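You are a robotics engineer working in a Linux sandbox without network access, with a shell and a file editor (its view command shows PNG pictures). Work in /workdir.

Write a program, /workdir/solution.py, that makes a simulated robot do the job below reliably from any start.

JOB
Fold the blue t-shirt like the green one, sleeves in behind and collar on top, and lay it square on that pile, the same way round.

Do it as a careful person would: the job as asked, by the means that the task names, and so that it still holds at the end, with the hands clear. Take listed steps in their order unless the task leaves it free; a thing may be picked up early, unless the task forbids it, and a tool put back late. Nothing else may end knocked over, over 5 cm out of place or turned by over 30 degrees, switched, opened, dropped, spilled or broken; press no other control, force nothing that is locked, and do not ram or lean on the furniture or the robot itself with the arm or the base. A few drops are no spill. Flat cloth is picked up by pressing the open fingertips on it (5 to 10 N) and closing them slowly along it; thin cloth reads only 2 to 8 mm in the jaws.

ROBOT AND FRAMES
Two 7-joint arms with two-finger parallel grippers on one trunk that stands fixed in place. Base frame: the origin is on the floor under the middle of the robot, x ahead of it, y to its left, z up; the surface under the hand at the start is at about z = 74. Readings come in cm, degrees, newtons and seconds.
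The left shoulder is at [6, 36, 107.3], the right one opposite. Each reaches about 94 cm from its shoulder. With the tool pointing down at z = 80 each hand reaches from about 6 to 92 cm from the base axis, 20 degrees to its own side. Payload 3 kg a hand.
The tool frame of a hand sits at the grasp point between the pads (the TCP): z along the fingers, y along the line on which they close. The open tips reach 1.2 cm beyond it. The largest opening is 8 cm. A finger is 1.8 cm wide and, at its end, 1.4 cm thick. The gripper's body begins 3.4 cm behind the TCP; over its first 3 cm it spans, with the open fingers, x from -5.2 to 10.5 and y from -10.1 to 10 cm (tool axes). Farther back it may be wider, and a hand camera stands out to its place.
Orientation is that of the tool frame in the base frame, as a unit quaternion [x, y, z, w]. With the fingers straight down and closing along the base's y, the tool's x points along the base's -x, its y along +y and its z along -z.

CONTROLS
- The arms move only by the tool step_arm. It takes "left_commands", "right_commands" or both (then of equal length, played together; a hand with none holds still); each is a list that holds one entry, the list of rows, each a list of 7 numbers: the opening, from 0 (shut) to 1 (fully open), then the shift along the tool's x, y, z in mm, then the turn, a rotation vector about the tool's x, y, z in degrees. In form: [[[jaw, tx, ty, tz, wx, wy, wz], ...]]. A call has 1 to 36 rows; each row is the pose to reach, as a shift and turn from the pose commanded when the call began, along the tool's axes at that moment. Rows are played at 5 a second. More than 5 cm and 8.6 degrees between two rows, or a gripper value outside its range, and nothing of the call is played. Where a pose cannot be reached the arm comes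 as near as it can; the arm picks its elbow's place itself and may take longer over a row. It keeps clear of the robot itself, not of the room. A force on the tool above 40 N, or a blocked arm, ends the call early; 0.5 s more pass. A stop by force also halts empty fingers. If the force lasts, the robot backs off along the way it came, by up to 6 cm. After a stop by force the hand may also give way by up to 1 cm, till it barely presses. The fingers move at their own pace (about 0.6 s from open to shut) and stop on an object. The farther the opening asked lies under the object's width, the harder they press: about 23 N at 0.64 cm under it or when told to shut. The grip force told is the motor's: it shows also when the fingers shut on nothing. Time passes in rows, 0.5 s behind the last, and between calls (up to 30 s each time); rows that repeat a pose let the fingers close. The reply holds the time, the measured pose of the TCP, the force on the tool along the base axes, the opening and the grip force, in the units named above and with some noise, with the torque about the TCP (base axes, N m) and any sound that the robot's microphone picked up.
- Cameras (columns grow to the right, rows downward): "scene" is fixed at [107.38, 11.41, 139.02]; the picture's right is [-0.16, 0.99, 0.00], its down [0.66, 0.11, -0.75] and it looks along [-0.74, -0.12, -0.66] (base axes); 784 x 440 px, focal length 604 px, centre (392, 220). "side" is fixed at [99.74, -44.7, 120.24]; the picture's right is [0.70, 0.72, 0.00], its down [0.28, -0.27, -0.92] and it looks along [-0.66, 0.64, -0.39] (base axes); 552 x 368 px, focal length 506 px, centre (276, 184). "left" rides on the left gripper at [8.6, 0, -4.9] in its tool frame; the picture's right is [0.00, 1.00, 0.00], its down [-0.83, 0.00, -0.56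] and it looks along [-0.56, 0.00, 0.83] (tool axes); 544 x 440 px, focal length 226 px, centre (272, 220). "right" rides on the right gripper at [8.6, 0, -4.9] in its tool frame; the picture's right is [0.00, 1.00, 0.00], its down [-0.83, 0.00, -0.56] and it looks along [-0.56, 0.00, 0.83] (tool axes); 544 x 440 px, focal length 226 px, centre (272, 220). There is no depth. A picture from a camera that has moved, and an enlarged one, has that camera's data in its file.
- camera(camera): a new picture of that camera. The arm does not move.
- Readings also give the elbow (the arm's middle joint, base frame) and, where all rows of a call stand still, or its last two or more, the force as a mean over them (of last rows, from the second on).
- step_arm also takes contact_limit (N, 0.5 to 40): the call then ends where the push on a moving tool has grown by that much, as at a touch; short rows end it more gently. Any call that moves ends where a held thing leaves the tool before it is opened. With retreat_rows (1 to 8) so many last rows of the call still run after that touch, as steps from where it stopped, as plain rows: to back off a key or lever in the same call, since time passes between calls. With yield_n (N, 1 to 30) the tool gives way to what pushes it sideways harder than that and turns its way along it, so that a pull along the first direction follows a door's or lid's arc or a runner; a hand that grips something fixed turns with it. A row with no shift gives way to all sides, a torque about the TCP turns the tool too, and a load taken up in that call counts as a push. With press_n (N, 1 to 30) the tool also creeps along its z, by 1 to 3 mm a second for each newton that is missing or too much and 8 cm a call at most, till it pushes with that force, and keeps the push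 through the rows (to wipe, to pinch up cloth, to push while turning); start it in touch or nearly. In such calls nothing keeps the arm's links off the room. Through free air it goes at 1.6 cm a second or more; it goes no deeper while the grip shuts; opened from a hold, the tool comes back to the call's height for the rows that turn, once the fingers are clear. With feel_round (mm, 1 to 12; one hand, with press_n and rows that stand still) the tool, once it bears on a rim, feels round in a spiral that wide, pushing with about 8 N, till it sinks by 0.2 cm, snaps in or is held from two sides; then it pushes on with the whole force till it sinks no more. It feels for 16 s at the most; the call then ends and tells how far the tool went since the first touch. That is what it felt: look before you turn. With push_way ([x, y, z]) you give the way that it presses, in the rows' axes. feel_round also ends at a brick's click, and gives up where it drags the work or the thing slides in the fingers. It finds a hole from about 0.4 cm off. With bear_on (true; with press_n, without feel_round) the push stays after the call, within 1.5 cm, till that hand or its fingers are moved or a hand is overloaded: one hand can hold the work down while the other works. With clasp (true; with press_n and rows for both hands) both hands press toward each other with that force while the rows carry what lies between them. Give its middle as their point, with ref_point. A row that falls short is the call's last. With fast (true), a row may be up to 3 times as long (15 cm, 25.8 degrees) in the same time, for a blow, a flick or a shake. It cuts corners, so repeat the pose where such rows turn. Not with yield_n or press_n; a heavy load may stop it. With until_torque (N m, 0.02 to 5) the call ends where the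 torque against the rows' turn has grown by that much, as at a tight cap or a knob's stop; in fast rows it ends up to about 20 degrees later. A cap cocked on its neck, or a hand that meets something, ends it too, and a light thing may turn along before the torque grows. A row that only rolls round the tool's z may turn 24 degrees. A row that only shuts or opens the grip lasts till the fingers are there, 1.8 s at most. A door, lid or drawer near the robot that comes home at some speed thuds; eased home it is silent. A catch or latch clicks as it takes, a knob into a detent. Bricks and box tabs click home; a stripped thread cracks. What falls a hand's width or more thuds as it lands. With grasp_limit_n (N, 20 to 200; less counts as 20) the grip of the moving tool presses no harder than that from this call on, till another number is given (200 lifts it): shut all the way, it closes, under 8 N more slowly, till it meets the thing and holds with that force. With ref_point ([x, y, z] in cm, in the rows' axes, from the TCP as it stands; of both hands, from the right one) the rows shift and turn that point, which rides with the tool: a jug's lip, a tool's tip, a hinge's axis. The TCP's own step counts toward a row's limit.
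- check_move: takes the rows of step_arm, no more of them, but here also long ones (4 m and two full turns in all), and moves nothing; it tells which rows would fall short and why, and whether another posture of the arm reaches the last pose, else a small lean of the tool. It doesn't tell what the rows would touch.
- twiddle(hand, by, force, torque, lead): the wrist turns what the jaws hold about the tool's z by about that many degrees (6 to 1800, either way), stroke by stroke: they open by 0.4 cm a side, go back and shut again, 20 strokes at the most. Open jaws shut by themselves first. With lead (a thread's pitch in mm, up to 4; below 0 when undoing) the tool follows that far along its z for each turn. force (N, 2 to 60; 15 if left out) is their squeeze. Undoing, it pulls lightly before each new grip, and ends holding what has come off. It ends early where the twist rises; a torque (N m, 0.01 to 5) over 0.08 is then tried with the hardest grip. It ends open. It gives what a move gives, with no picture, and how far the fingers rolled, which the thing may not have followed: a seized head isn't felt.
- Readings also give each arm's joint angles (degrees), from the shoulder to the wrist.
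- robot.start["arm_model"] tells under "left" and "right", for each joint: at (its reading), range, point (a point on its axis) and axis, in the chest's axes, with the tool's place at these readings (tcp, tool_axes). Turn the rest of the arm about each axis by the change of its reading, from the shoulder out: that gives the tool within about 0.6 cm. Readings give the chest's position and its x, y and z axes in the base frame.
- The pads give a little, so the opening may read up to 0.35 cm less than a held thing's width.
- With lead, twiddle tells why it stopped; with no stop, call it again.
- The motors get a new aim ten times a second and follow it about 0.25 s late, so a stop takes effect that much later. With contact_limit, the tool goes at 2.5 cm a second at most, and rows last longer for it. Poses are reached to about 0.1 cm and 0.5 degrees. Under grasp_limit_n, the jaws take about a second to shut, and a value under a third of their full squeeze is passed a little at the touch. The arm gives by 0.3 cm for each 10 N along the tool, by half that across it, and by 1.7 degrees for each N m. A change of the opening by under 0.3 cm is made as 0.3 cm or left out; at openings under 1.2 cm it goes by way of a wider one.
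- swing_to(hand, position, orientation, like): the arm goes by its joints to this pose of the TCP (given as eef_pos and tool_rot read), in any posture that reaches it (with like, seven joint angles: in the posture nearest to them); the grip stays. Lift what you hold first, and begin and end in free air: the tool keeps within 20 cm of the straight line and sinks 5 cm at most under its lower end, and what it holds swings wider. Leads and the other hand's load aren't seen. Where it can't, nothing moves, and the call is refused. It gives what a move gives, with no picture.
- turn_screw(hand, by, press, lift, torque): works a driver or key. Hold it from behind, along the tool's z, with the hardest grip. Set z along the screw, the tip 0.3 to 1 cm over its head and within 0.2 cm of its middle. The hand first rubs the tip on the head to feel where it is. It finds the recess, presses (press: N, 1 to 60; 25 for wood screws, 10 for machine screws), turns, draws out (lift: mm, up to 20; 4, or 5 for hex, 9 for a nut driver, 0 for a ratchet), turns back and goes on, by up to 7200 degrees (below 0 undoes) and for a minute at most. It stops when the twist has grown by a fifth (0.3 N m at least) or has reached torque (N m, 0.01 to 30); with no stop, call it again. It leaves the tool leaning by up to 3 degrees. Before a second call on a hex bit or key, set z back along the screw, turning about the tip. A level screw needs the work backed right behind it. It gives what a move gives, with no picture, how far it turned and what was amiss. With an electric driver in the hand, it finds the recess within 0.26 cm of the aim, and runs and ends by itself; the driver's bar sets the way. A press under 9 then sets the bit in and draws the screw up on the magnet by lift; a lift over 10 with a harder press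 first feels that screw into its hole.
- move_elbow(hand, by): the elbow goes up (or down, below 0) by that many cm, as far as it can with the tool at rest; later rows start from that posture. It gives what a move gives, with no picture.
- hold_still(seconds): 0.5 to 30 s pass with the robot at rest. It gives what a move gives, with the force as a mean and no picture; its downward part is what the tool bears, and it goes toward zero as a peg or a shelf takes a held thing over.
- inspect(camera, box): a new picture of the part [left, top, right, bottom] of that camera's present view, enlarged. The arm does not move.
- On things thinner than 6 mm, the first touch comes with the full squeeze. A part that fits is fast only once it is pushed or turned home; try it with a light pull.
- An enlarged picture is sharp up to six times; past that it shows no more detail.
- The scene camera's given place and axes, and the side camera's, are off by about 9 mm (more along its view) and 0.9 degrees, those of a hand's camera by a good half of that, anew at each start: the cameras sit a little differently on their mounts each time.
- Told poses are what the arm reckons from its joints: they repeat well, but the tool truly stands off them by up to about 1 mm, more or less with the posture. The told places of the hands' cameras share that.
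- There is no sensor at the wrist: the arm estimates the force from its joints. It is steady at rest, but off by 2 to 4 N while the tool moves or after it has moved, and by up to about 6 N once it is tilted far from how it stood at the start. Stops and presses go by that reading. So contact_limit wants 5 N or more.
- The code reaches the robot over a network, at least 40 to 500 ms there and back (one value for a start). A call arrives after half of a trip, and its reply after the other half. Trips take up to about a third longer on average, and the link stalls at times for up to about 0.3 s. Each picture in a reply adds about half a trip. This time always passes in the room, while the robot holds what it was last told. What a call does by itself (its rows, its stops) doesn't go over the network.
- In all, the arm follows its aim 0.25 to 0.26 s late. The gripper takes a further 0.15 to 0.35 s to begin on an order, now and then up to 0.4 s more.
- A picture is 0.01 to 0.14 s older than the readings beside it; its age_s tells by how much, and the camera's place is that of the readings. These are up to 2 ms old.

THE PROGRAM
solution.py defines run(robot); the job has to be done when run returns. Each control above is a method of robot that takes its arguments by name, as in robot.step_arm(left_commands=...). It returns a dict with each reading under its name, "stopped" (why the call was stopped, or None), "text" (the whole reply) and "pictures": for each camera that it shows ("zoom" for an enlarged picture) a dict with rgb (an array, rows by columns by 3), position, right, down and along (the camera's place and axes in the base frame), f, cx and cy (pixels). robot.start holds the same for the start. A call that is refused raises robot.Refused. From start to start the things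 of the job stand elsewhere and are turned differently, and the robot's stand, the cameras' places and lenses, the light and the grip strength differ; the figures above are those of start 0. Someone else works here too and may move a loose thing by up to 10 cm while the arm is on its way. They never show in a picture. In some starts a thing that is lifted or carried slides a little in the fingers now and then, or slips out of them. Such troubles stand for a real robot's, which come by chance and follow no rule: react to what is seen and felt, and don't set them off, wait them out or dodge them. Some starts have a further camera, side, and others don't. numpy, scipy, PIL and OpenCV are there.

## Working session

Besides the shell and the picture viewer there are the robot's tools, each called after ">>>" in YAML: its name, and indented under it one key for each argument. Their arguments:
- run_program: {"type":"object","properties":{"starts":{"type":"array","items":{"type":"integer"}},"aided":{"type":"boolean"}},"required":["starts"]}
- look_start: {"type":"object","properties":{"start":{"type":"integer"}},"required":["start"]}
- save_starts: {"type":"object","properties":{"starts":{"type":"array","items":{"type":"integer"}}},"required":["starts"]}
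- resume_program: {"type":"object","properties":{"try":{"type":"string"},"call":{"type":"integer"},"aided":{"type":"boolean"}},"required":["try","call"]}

Start 0 reads:
clock: 0.0
left_eef_pos: [58.13, 24.41, 106.13]
left_tool_rot: [0.0, 1.0, 0.0, 0.0]
left_force: [0.0, 0.0, 0.0]
left_ft_torque: [0.0, 0.0, 0.0]
left_gripper_width: 8.01
left_gripper_force: 0.0
left_joint angles: [5.0, -1.8, 7.5, 122.1, 0.3, 59.7, 12.3]
left_elbow: [13.09, 34.3, 139.11]
right_eef_pos: [55.66, -20.54, 107.69]
right_tool_rot: [0.0, 1.0, 0.0, 0.0]
right_force: [0.0, 0.0, 0.0]
right_ft_torque: [0.0, 0.0, 0.0]
right_gripper_width: 8.01
right_gripper_force: 0.1
right_joint angles: [12.4, -4.9, 4.7, 123.4, 0.5, 61.5, 16.9]
right_elbow: [11.19, -34.1, 139.52]
chest position: [-0.0, 0.01, 107.31]
chest axes: [[1.0, 0.0, 0.0], [0.0, 1.0, 0.0], [0.0, 0.0, 1.0]]
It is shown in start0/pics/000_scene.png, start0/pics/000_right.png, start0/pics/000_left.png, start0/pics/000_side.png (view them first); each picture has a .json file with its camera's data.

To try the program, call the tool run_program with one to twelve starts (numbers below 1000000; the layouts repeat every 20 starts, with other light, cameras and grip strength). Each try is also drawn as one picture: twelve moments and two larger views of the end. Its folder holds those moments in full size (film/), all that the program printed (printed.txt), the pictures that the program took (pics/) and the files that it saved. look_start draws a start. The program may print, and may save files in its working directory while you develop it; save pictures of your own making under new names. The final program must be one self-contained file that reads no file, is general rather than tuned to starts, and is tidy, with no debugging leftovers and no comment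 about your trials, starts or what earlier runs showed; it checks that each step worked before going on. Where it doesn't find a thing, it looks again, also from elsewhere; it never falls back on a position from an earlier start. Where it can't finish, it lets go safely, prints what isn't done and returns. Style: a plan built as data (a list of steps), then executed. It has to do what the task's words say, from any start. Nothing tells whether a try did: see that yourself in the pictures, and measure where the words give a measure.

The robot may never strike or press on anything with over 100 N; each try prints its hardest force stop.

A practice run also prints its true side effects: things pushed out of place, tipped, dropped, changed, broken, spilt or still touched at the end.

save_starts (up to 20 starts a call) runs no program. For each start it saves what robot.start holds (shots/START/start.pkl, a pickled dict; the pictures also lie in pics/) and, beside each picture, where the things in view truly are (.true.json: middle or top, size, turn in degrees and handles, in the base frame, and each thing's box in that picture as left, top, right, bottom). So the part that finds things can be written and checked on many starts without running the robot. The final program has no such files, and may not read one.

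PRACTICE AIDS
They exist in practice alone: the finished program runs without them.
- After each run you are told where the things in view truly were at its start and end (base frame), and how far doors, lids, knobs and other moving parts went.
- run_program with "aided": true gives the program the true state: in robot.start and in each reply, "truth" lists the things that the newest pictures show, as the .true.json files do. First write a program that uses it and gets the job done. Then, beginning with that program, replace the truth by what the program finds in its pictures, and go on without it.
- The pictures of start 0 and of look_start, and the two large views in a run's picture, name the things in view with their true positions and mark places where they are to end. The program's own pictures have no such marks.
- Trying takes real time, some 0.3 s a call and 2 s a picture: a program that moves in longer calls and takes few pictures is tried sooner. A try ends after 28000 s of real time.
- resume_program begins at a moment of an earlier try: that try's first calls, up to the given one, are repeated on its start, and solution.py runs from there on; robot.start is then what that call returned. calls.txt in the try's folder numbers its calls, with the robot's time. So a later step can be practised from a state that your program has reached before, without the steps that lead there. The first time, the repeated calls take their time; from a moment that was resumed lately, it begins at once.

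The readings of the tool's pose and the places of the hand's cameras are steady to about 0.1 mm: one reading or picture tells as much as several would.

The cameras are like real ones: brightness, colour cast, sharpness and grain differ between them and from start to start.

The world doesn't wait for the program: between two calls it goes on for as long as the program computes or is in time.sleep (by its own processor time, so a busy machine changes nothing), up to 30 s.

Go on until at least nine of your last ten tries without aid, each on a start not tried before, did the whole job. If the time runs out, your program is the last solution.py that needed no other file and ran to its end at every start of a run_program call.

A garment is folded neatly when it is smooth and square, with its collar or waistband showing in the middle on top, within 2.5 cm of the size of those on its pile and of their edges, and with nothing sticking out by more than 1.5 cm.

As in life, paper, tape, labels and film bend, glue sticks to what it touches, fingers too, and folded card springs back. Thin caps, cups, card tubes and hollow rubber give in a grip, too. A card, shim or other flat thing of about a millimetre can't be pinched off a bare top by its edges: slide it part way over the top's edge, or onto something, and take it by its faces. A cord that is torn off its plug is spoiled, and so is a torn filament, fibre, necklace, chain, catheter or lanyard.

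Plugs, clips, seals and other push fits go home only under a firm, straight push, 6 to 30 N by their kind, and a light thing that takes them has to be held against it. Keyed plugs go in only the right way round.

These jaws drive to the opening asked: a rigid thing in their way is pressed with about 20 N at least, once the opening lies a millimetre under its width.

```bash
cd /workdir; ls -laR . | head -50; cat start0/pics/*.json; nproc; python3 -c "import numpy, scipy, cv2, PIL; print(numpy.__version__, scipy.__version__, cv2.__version__, PIL.__version__)"; pip list 2>/dev/null | head -80
```

```text
.:
total 16
drwxr-xr-x  4 agent agent 4096 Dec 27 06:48 .
drwxr-xr-x 22 root  root  4096 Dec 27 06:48 ..
drwxr-xr-x  2 agent agent 4096 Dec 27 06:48 pics
drwxr-xr-x  3 agent agent 4096 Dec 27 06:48 start0

./pics:
total 8
drwxr-xr-x 2 agent agent 4096 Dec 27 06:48 .
drwxr-xr-x 4 agent agent 4096 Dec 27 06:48 ..

./start0:
total 12
drwxr-xr-x 3 agent agent 4096 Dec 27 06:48 .
drwxr-xr-x 4 agent agent 4096 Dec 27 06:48 ..
drwxr-xr-x 2 agent agent 4096 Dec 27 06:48 pics

./start0/pics:
total 1324
drwxr-xr-x 2 agent agent   4096 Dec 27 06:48 .
drwxr-xr-x 3 agent agent   4096 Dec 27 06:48 ..
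-rw-r--r-- 1 agent agent    193 Jan  1  1970 000_left.json
-rw-r--r-- 1 agent agent 249740 Jan  1  1970 000_left.png
-rw-r--r-- 1 agent agent    193 Jan  1  1970 000_right.json
-rw-r--r-- 1 agent agent 322533 Jan  1  1970 000_right.png
-rw-r--r-- 1 agent agent    196 Jan  1  1970 000_scene.json
-rw-r--r-- 1 agent agent 513706 Jan  1  1970 000_scene.png
-rw-r--r-- 1 agent agent    192 Jan  1  1970 000_side.json
-rw-r--r-- 1 agent agent 240043 Jan  1  1970 000_side.png
{"position": [49.51, 24.38, 111.0], "right": [-0.0004, 1.0, -0.0001], "down": [0.8268, 0.0004, 0.5624], "along": [0.5624, 0.0001, -0.8268], "f": 225.7, "cx": 272.0, "cy": 220.0, "age_s": 0.037}{"position": [47.1, -20.51, 112.57], "right": [-0.0004, 1.0, 0.0001], "down": [0.8266, 0.0002, 0.5627], "along": [0.5627, 0.0003, -0.8266], "f": 225.7, "cx": 272.0, "cy": 220.0, "age_s": 0.028}{"position": [107.38, 11.41, 139.02], "right": [-0.1619, 0.9868, 0.0], "down": [0.6555, 0.1075, -0.7475], "along": [-0.7377, -0.121, -0.6642], "f": 604.4, "cx": 392.0, "cy": 220.0, "age_s": 0.028}{"position": [99.74, -44.7, 120.24], "right": [0.6963, 0.7177, 0.0], "down": [0.2828, -0.2744, -0.9191], "along": [-0.6597, 0.64, -0.394], "f": 505.5, "cx": 276.0, "cy": 184.0, "age_s": 0.026}2
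2.3.5 1.16.1 4.12.0 12.3.0
```

View /workdir/start0/pics/000_scene.png

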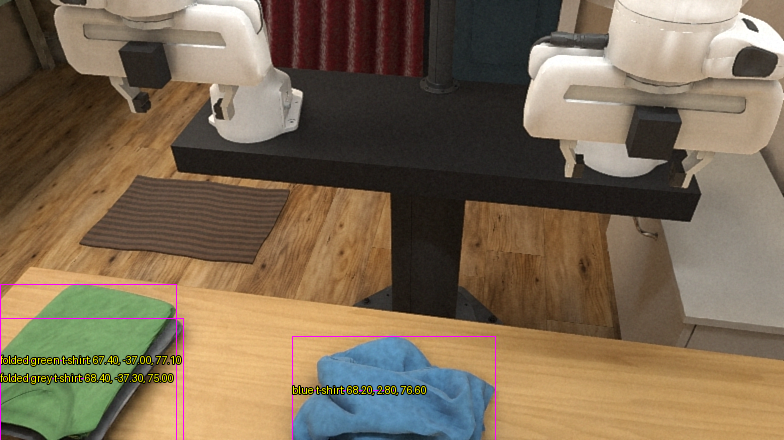

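View /workdir/start0/pics/000_right.png

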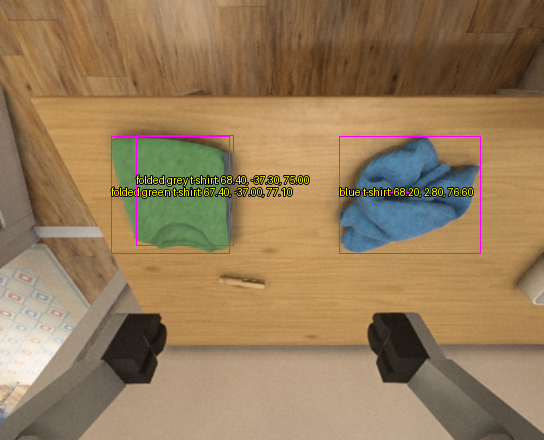

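View /workdir/start0/pics/000_left.png

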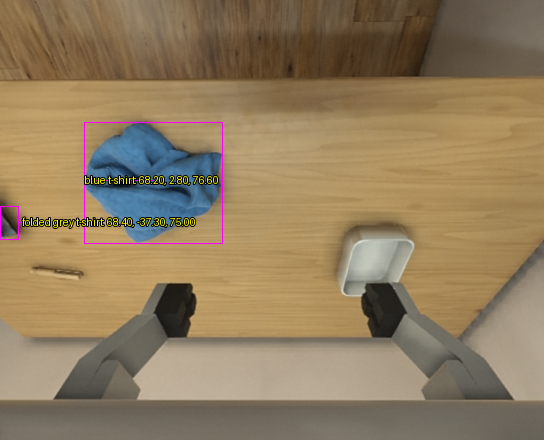

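View /workdir/start0/pics/000_side.png

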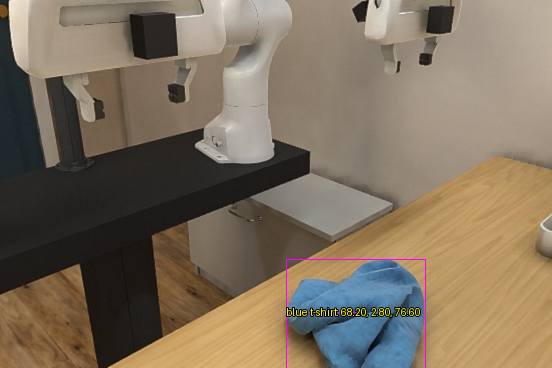

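>>> save_starts:
  starts: [0,1,2,3,4,5,6,7,8,9,10,11,12,13,14,15,16,17,18,19]

```text
shots/0: start.pkl, pics/000_scene.true.json, pics/000_right.true.json, pics/000_left.true.json, pics/000_side.true.json
shots/1: start.pkl, pics/000_scene.true.json, pics/000_right.true.json, pics/000_left.true.json, pics/000_side.true.json
shots/2: start.pkl, pics/000_scene.true.json, pics/000_right.true.json, pics/000_left.true.json, pics/000_side.true.json
shots/3: start.pkl, pics/000_scene.true.json, pics/000_right.true.json, pics/000_left.true.json, pics/000_side.true.json
shots/4: start.pkl, pics/000_scene.true.json, pics/000_right.true.json, pics/000_left.true.json, pics/000_side.true.json
shots/5: start.pkl, pics/000_scene.true.json, pics/000_right.true.json, pics/000_left.true.json, pics/000_side.true.json
shots/6: start.pkl, pics/000_scene.true.json, pics/000_right.true.json, pics/000_left.true.json, pics/000_side.true.json
shots/7: start.pkl, pics/000_scene.true.json, pics/000_right.true.json, pics/000_left.true.json, pics/000_side.true.json
shots/8: start.pkl, pics/000_scene.true.json, pics/000_right.true.json, pics/000_left.true.json, pics/000_side.true.json
shots/9: start.pkl, pics/000_scene.true.json, pics/000_right.true.json, pics/000_left.true.json, pics/000_side.true.json
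shots/10: start.pkl, pics/000_scene.true.json, pics/000_right.true.json, pics/000_left.true.json, pics/000_side.true.json
shots/11: start.pkl, pics/000_scene.true.json, pics/000_right.true.json, pics/000_left.true.json, pics/000_side.true.json
shots/12: start.pkl, pics/000_scene.true.json, pics/000_right.true.json, pics/000_left.true.json, pics/000_side.true.json
shots/13: start.pkl, pics/000_scene.true.json, pics/000_right.true.json, pics/000_left.true.json, pics/000_side.true.json
shots/14: start.pkl, pics/000_scene.true.json, pics/000_right.true.json, pics/000_left.true.json, pics/000_side.true.json
shots/15: start.pkl, pics/000_scene.true.json, pics/000_right.true.json, pics/000_left.true.json, pics/000_side.true.json
shots/16: start.pkl, pics/000_scene.true.json, pics/000_right.true.json, pics/000_left.true.json, pics/000_side.true.json
shots/17: start.pkl, pics/000_scene.true.json, pics/000_right.true.json, pics/000_left.true.json, pics/000_side.true.json
shots/18: start.pkl, pics/000_scene.true.json, pics/000_right.true.json, pics/000_left.true.json, pics/000_side.true.json
shots/19: start.pkl, pics/000_scene.true.json, pics/000_right.true.json, pics/000_left.true.json, pics/000_side.true.json
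```

```bash
cd /workdir; ls shots/0 shots/0/pics; for f in shots/0/pics/*.true.json; do echo $f; cat $f; echo; done; python3 -c "
import pickle
d=pickle.load(open('shots/0/start.pkl','rb'))
for k,v in d.items():
    if k=='pictures':
        for c,p in v.items(): print(c,{a:(b if a!='rgb' else b.shape) for a,b in p.items()})
    else: print(k,v)
"; free -g; which gcc g++ cc clang; python3 --version; python3 -c "import pkgutil; print([m.name for m in pkgutil.iter_modules() if not m.name.startswith('_')])"
```

```text
shots/0:
pics
start.pkl

shots/0/pics:
000_left.json
000_left.png
000_left.true.json
000_right.json
000_right.png
000_right.true.json
000_scene.json
000_scene.png
000_scene.true.json
000_side.json
000_side.png
000_side.true.json
shots/0/pics/000_left.true.json
{"time_s": 0.0, "things": [{"name": "blue t-shirt", "centre": [68.2, 2.8, 76.6], "corners": [[56.6, 4.1, 74.5], [63.6, -6.2, 77.1], [79.7, -4.3, 74.7], [69.4, 14.2, 74.8]], "top_z": 81.3, "own_corners": [[70.1, 2.5, 74.1], [65.6, 7.4, 74.1], [62.8, 10.6, 74.5], [76.1, -3.2, 74.1]], "lies_open": 0.24, "neck": [66.0, 14.0, 74.1], "box": [84, 122, 222, 243]}, {"name": "folded green t-shirt", "centre": [67.4, -37.0, 77.1], "size": [18.9, 22.9, 2.1], "yaw": -96.0, "tilt": 0, "foot_top_z": [76.1, 78.2]}, {"name": "folded grey t-shirt", "centre": [68.4, -37.3, 75.0], "size": [18.9, 22.9, 2.1], "yaw": -99.0, "tilt": 0, "foot_top_z": [73.8, 76.2], "box": [0, 206, 18, 239]}]}
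shots/0/pics/000_right.true.json
{"time_s": 0.0, "things": [{"name": "blue t-shirt", "centre": [68.2, 2.8, 76.6], "corners": [[56.6, 4.1, 74.5], [63.6, -6.2, 77.1], [79.7, -4.3, 74.7], [69.4, 14.2, 74.8]], "top_z": 81.3, "own_corners": [[70.1, 2.5, 74.1], [65.6, 7.4, 74.1], [62.8, 10.6, 74.5], [76.1, -3.2, 74.1]], "lies_open": 0.24, "neck": [66.0, 14.0, 74.1], "box": [339, 136, 480, 253]}, {"name": "folded green t-shirt", "centre": [67.4, -37.0, 77.1], "size": [18.9, 22.9, 2.1], "yaw": -96.0, "tilt": 0, "foot_top_z": [76.1, 78.2], "box": [111, 136, 229, 253]}, {"name": "folded grey t-shirt", "centre": [68.4, -37.3, 75.0], "size": [18.9, 22.9, 2.1], "yaw": -99.0, "tilt": 0, "foot_top_z": [73.8, 76.2], "box": [136, 135, 233, 245]}]}
shots/0/pics/000_scene.true.json
{"time_s": 0.0, "things": [{"name": "blue t-shirt", "centre": [68.2, 2.8, 76.6], "corners": [[56.6, 4.1, 74.5], [63.6, -6.2, 77.1], [79.7, -4.3, 74.7], [69.4, 14.2, 74.8]], "top_z": 81.3, "own_corners": [[70.1, 2.5, 74.1], [65.6, 7.4, 74.1], [62.8, 10.6, 74.5], [76.1, -3.2, 74.1]], "lies_open": 0.24, "neck": [66.0, 14.0, 74.1], "box": [292, 336, 495, 440]}, {"name": "folded green t-shirt", "centre": [67.4, -37.0, 77.1], "size": [18.9, 22.9, 2.1], "yaw": -96.0, "tilt": 0, "foot_top_z": [76.1, 78.2], "box": [0, 284, 176, 440]}, {"name": "folded grey t-shirt", "centre": [68.4, -37.3, 75.0], "size": [18.9, 22.9, 2.1], "yaw": -99.0, "tilt": 0, "foot_top_z": [73.8, 76.2], "box": [0, 318, 183, 440]}]}
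shots/0/pics/000_side.true.json
{"time_s": 0.0, "things": [{"name": "blue t-shirt", "centre": [68.2, 2.8, 76.6], "corners": [[56.6, 4.1, 74.5], [63.6, -6.2, 77.1], [79.7, -4.3, 74.7], [69.4, 14.2, 74.8]], "top_z": 81.3, "own_corners": [[70.1, 2.5, 74.1], [65.6, 7.4, 74.1], [62.8, 10.6, 74.5], [76.1, -3.2, 74.1]], "lies_open": 0.24, "neck": [66.0, 14.0, 74.1], "box": [286, 259, 425, 368]}, {"name": "folded green t-shirt", "centre": [67.4, -37.0, 77.1], "size": [18.9, 22.9, 2.1], "yaw": -96.0, "tilt": 0, "foot_top_z": [76.1, 78.2]}, {"name": "folded grey t-shirt", "centre": [68.4, -37.3, 75.0], "size": [18.9, 22.9, 2.1], "yaw": -99.0, "tilt": 0, "foot_top_z": [73.8, 76.2]}]}
stopped None
text clock: 0.0
left_eef_pos: [58.13, 24.41, 106.13]
left_tool_rot: [0.0, 1.0, 0.0, 0.0]
left_force: [0.0, 0.0, 0.0]
left_ft_torque: [0.0, 0.0, 0.0]
left_gripper_width: 8.01
left_gripper_force: 0.0
left_joint angles: [5.0, -1.8, 7.5, 122.1, 0.3, 59.7, 12.3]
left_elbow: [13.09, 34.3, 139.11]
right_eef_pos: [55.66, -20.54, 107.69]
right_tool_rot: [0.0, 1.0, 0.0, 0.0]
right_force: [0.0, 0.0, 0.0]
right_ft_torque: [0.0, 0.0, 0.0]
right_gripper_width: 8.01
right_gripper_force: 0.1
right_joint angles: [12.4, -4.9, 4.7, 123.4, 0.5, 61.5, 16.9]
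right_elbow: [11.19, -34.1, 139.52]
chest position: [-0.0, 0.01, 107.31]
chest axes: [[1.0, 0.0, 0.0], [0.0, 1.0, 0.0], [0.0, 0.0, 1.0]]
clock 0.0
left_eef_pos [58.13, 24.41, 106.13]
left_tool_rot [0.0, 1.0, 0.0, 0.0]
left_force [0.0, 0.0, 0.0]
left_ft_torque [0.0, 0.0, 0.0]
left_gripper_width 8.01
left_gripper_force 0.0
left_joint angles [5.0, -1.8, 7.5, 122.1, 0.3, 59.7, 12.3]
left_elbow [13.09, 34.3, 139.11]
right_eef_pos [55.66, -20.54, 107.69]
right_tool_rot [0.0, 1.0, 0.0, 0.0]
right_force [0.0, 0.0, 0.0]
right_ft_torque [0.0, 0.0, 0.0]
right_gripper_width 8.01
right_gripper_force 0.1
right_joint angles [12.4, -4.9, 4.7, 123.4, 0.5, 61.5, 16.9]
right_elbow [11.19, -34.1, 139.52]
chest position [-0.0, 0.01, 107.31]
chest axes [[1.0, 0.0, 0.0], [0.0, 1.0, 0.0], [0.0, 0.0, 1.0]]
scene {'position': array([107.38,  11.41, 139.02]), 'right': array([-0.1619,  0.9868,  0.    ]), 'down': array([ 0.6555,  0.1075, -0.7475]), 'along': array([-0.7377, -0.121 , -0.6642]), 'f': 604.4, 'cx': 392.0, 'cy': 220.0, 'age_s': 0.028, 'rgb': (440, 784, 3)}
right {'position': array([ 47.1 , -20.51, 112.57]), 'right': array([-4.e-04,  1.e+00,  1.e-04]), 'down': array([8.266e-01, 2.000e-04, 5.627e-01]), 'along': array([ 5.627e-01,  3.000e-04, -8.266e-01]), 'f': 225.7, 'cx': 272.0, 'cy': 220.0, 'age_s': 0.028, 'rgb': (440, 544, 3)}
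left {'position': array([ 49.51,  24.38, 111.  ]), 'right': array([-4.e-04,  1.e+00, -1.e-04]), 'down': array([8.268e-01, 4.000e-04, 5.624e-01]), 'along': array([ 5.624e-01,  1.000e-04, -8.268e-01]), 'f': 225.7, 'cx': 272.0, 'cy': 220.0, 'age_s': 0.037, 'rgb': (440, 544, 3)}
side {'position': array([ 99.74, -44.7 , 120.24]), 'right': array([0.6963, 0.7177, 0.    ]), 'down': array([ 0.2828, -0.2744, -0.9191]), 'along': array([-0.6597,  0.64  , -0.394 ]), 'f': 505.5, 'cx': 276.0, 'cy': 184.0, 'age_s': 0.026, 'rgb': (368, 552, 3)}
arm_model {'left': {'at': [5.02, -1.76, 7.45, 122.11, 0.3, 59.66, 12.31], 'range': [[-164.0, 164.0], [-99.0, 99.0], [-164.0, 164.0], [6.0, 174.0], [-164.0, 164.0], [-33.0, 179.0], [-209.0, 119.0]], 'point': [[6.0, 36.0, 0.0], [6.0, 36.0, 0.0], [5.03, 36.08, 31.59], [13.08, 34.3, 31.84], [49.52, 26.3, 19.54], [49.52, 26.3, 19.54], [58.11, 24.41, 8.84]], 'axis': [[0.0, 0.0, -1.0], [0.0875, 0.9962, 0.0], [0.0306, -0.0027, -0.9995], [0.2159, 0.9764, 0.004], [-0.8429, 0.1844, 0.5055], [0.2133, 0.977, -0.0005], [0.0005, 0.0004, 1.0]], 'slides': [False, False, False, False, False, False, False], 'tcp': [58.11, 24.41, -1.16], 'tool_axes': [[-1.0, 0.0002, 0.0005], [0.0002, 1.0, -0.0004], [-0.0005, -0.0004, -1.0]]}, 'right': {'at': [12.43, -4.87, 4.75, 123.4, 0.45, 61.46, 16.94], 'range': [[-164.0, 164.0], [-99.0, 99.0], [-164.0, 164.0], [6.0, 174.0], [-164.0, 164.0], [-33.0, 179.0], [-209.0, 119.0]], 'point': [[6.0, -36.0, 0.0], [6.0, -36.0, 0.0], [3.38, -36.58, 31.49], [11.23, -34.15, 32.18], [47.25, -23.1, 21.08], [47.25, -23.1, 21.08], [55.67, -20.54, 10.38]], 'axis': [[0.0, 0.0, 1.0], [-0.2153, 0.9765, 0.0], [-0.0829, -0.0183, 0.9964], [-0.2951, 0.9554, -0.007], [0.8403, 0.256, -0.4779], [-0.2915, 0.9566, -0.0001], [-0.0001, -0.0001, -1.0]], 'slides':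 [False, False, False, False, False, False, False], 'tcp': [55.67, -20.54, 0.38], 'tool_axes': [[-1.0, -0.0001, 0.0001], [-0.0001, 1.0, -0.0001], [-0.0001, -0.0001, -1.0]]}}
               total        used        free      shared  buff/cache   available
Mem:               3           0           3           0           0           3
Swap:              0           0           0
Python 3.13.15
['cv2', 'robot_link', 'abc', 'antigravity', 'argparse', 'ast', 'asyncio', 'base64', 'bdb', 'bisect', 'bz2', 'cProfile', 'calendar', 'cmd', 'code', 'codecs', 'codeop', 'collections', 'colorsys', 'compileall', 'concurrent', 'configparser', 'contextlib', 'contextvars', 'copy', 'copyreg', 'csv', 'ctypes', 'curses', 'dataclasses', 'datetime', 'dbm', 'decimal', 'difflib', 'dis', 'doctest', 'email', 'encodings', 'ensurepip', 'enum', 'filecmp', 'fileinput', 'fnmatch', 'fractions', 'ftplib', 'functools', 'genericpath', 'getopt', 'getpass', 'gettext', 'glob', 'graphlib', 'gzip', 'hashlib', 'heapq', 'hmac', 'html', 'http', 'idlelib', 'imaplib', 'importlib', 'inspect', 'io', 'ipaddress', 'json', 'keyword', 'linecache', 'locale', 'logging', 'lzma', 'mailbox', 'mimetypes', 'modulefinder', 'multiprocessing', 'netrc', 'ntpath', 'nturl2path', 'numbers', 'opcode', 'operator', 'optparse', 'os', 'pathlib', 'pdb', 'pickle', 'pickletools', 'pkgutil', 'platform', 'plistlib', 'poplib', 'posixpath', 'pprint', 'profile', 'pstats', 'pty', 'py_compile', 'pyclbr', 'pydoc', 'pydoc_data', 'queue', 'quopri', 'random', 're', 'reprlib', 'rlcompleter', 'runpy', 'sched', 'secrets', 'selectors', 'shelve', 'shlex', 'shutil', 'signal', 'site', 'smtplib', 'socket', 'socketserver', 'sqlite3', 'sre_compile', 'sre_constants', 'sre_parse', 'ssl', 'stat', 'statistics', 'string', 'stringprep', 'struct', 'subprocess', 'symtable',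 'sysconfig', 'tabnanny', 'tarfile', 'tempfile', 'test', 'textwrap', 'this', 'threading', 'timeit', 'tkinter', 'token', 'tokenize', 'tomllib', 'trace', 'traceback', 'tracemalloc', 'tty', 'turtle', 'turtledemo', 'types', 'typing', 'unittest', 'urllib', 'uuid', 'venv', 'warnings', 'wave', 'weakref', 'webbrowser', 'wsgiref', 'xml', 'xmlrpc', 'zipapp', 'zipfile', 'zipimport', 'zoneinfo', 'array', 'binascii', 'cmath', 'fcntl', 'grp', 'math', 'mmap', 'pyexpat', 'readline', 'resource', 'select', 'syslog', 'termios', 'unicodedata', 'xxlimited', 'xxlimited_35', 'xxsubtype', 'zlib', 'OpenGL', 'PIL', 'absl', 'etils', 'fsspec', 'glfw', 'importlib_resources', 'mujoco', 'numpy', 'scipy', 'typing_extensions', 'zipp']which: no gcc in (/usr/local/sbin:/usr/local/bin:/usr/sbin:/usr/bin:/sbin:/bin)
which: no g++ in (/usr/local/sbin:/usr/local/bin:/usr/sbin:/usr/bin:/sbin:/bin)
which: no cc in (/usr/local/sbin:/usr/local/bin:/usr/sbin:/usr/bin:/sbin:/bin)
which: no clang in (/usr/local/sbin:/usr/local/bin:/usr/sbin:/usr/bin:/sbin:/bin)
```

```bash
cd /workdir; mkdir -p tmp; cat > tmp/mont.py <<'E'
import pickle, numpy as np, cv2
for part in range(2):
    ims=[]
    for s in range(part*10,part*10+10):
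        d=pickle.load(open(f'shots/{s}/start.pkl','rb'))
        a=np.hstack([d['pictures']['right']['rgb'][:360],d['pictures']['left']['rgb'][:360]])
        a=cv2.resize(a,None,fx=0.8,fy=0.8,interpolation=cv2.INTER_AREA).copy()
        cv2.putText(a,str(s),(5,25),0,0.8,(255,255,0),2)
        ims.append(a)
    m=np.vstack([np.hstack(ims[i:i+2]) for i in range(0,10,2)])
    cv2.imwrite(f'tmp/m{part}.png',m[:,:,::-1])
E
python3 tmp/mont.py
```

```text
(no output)
```

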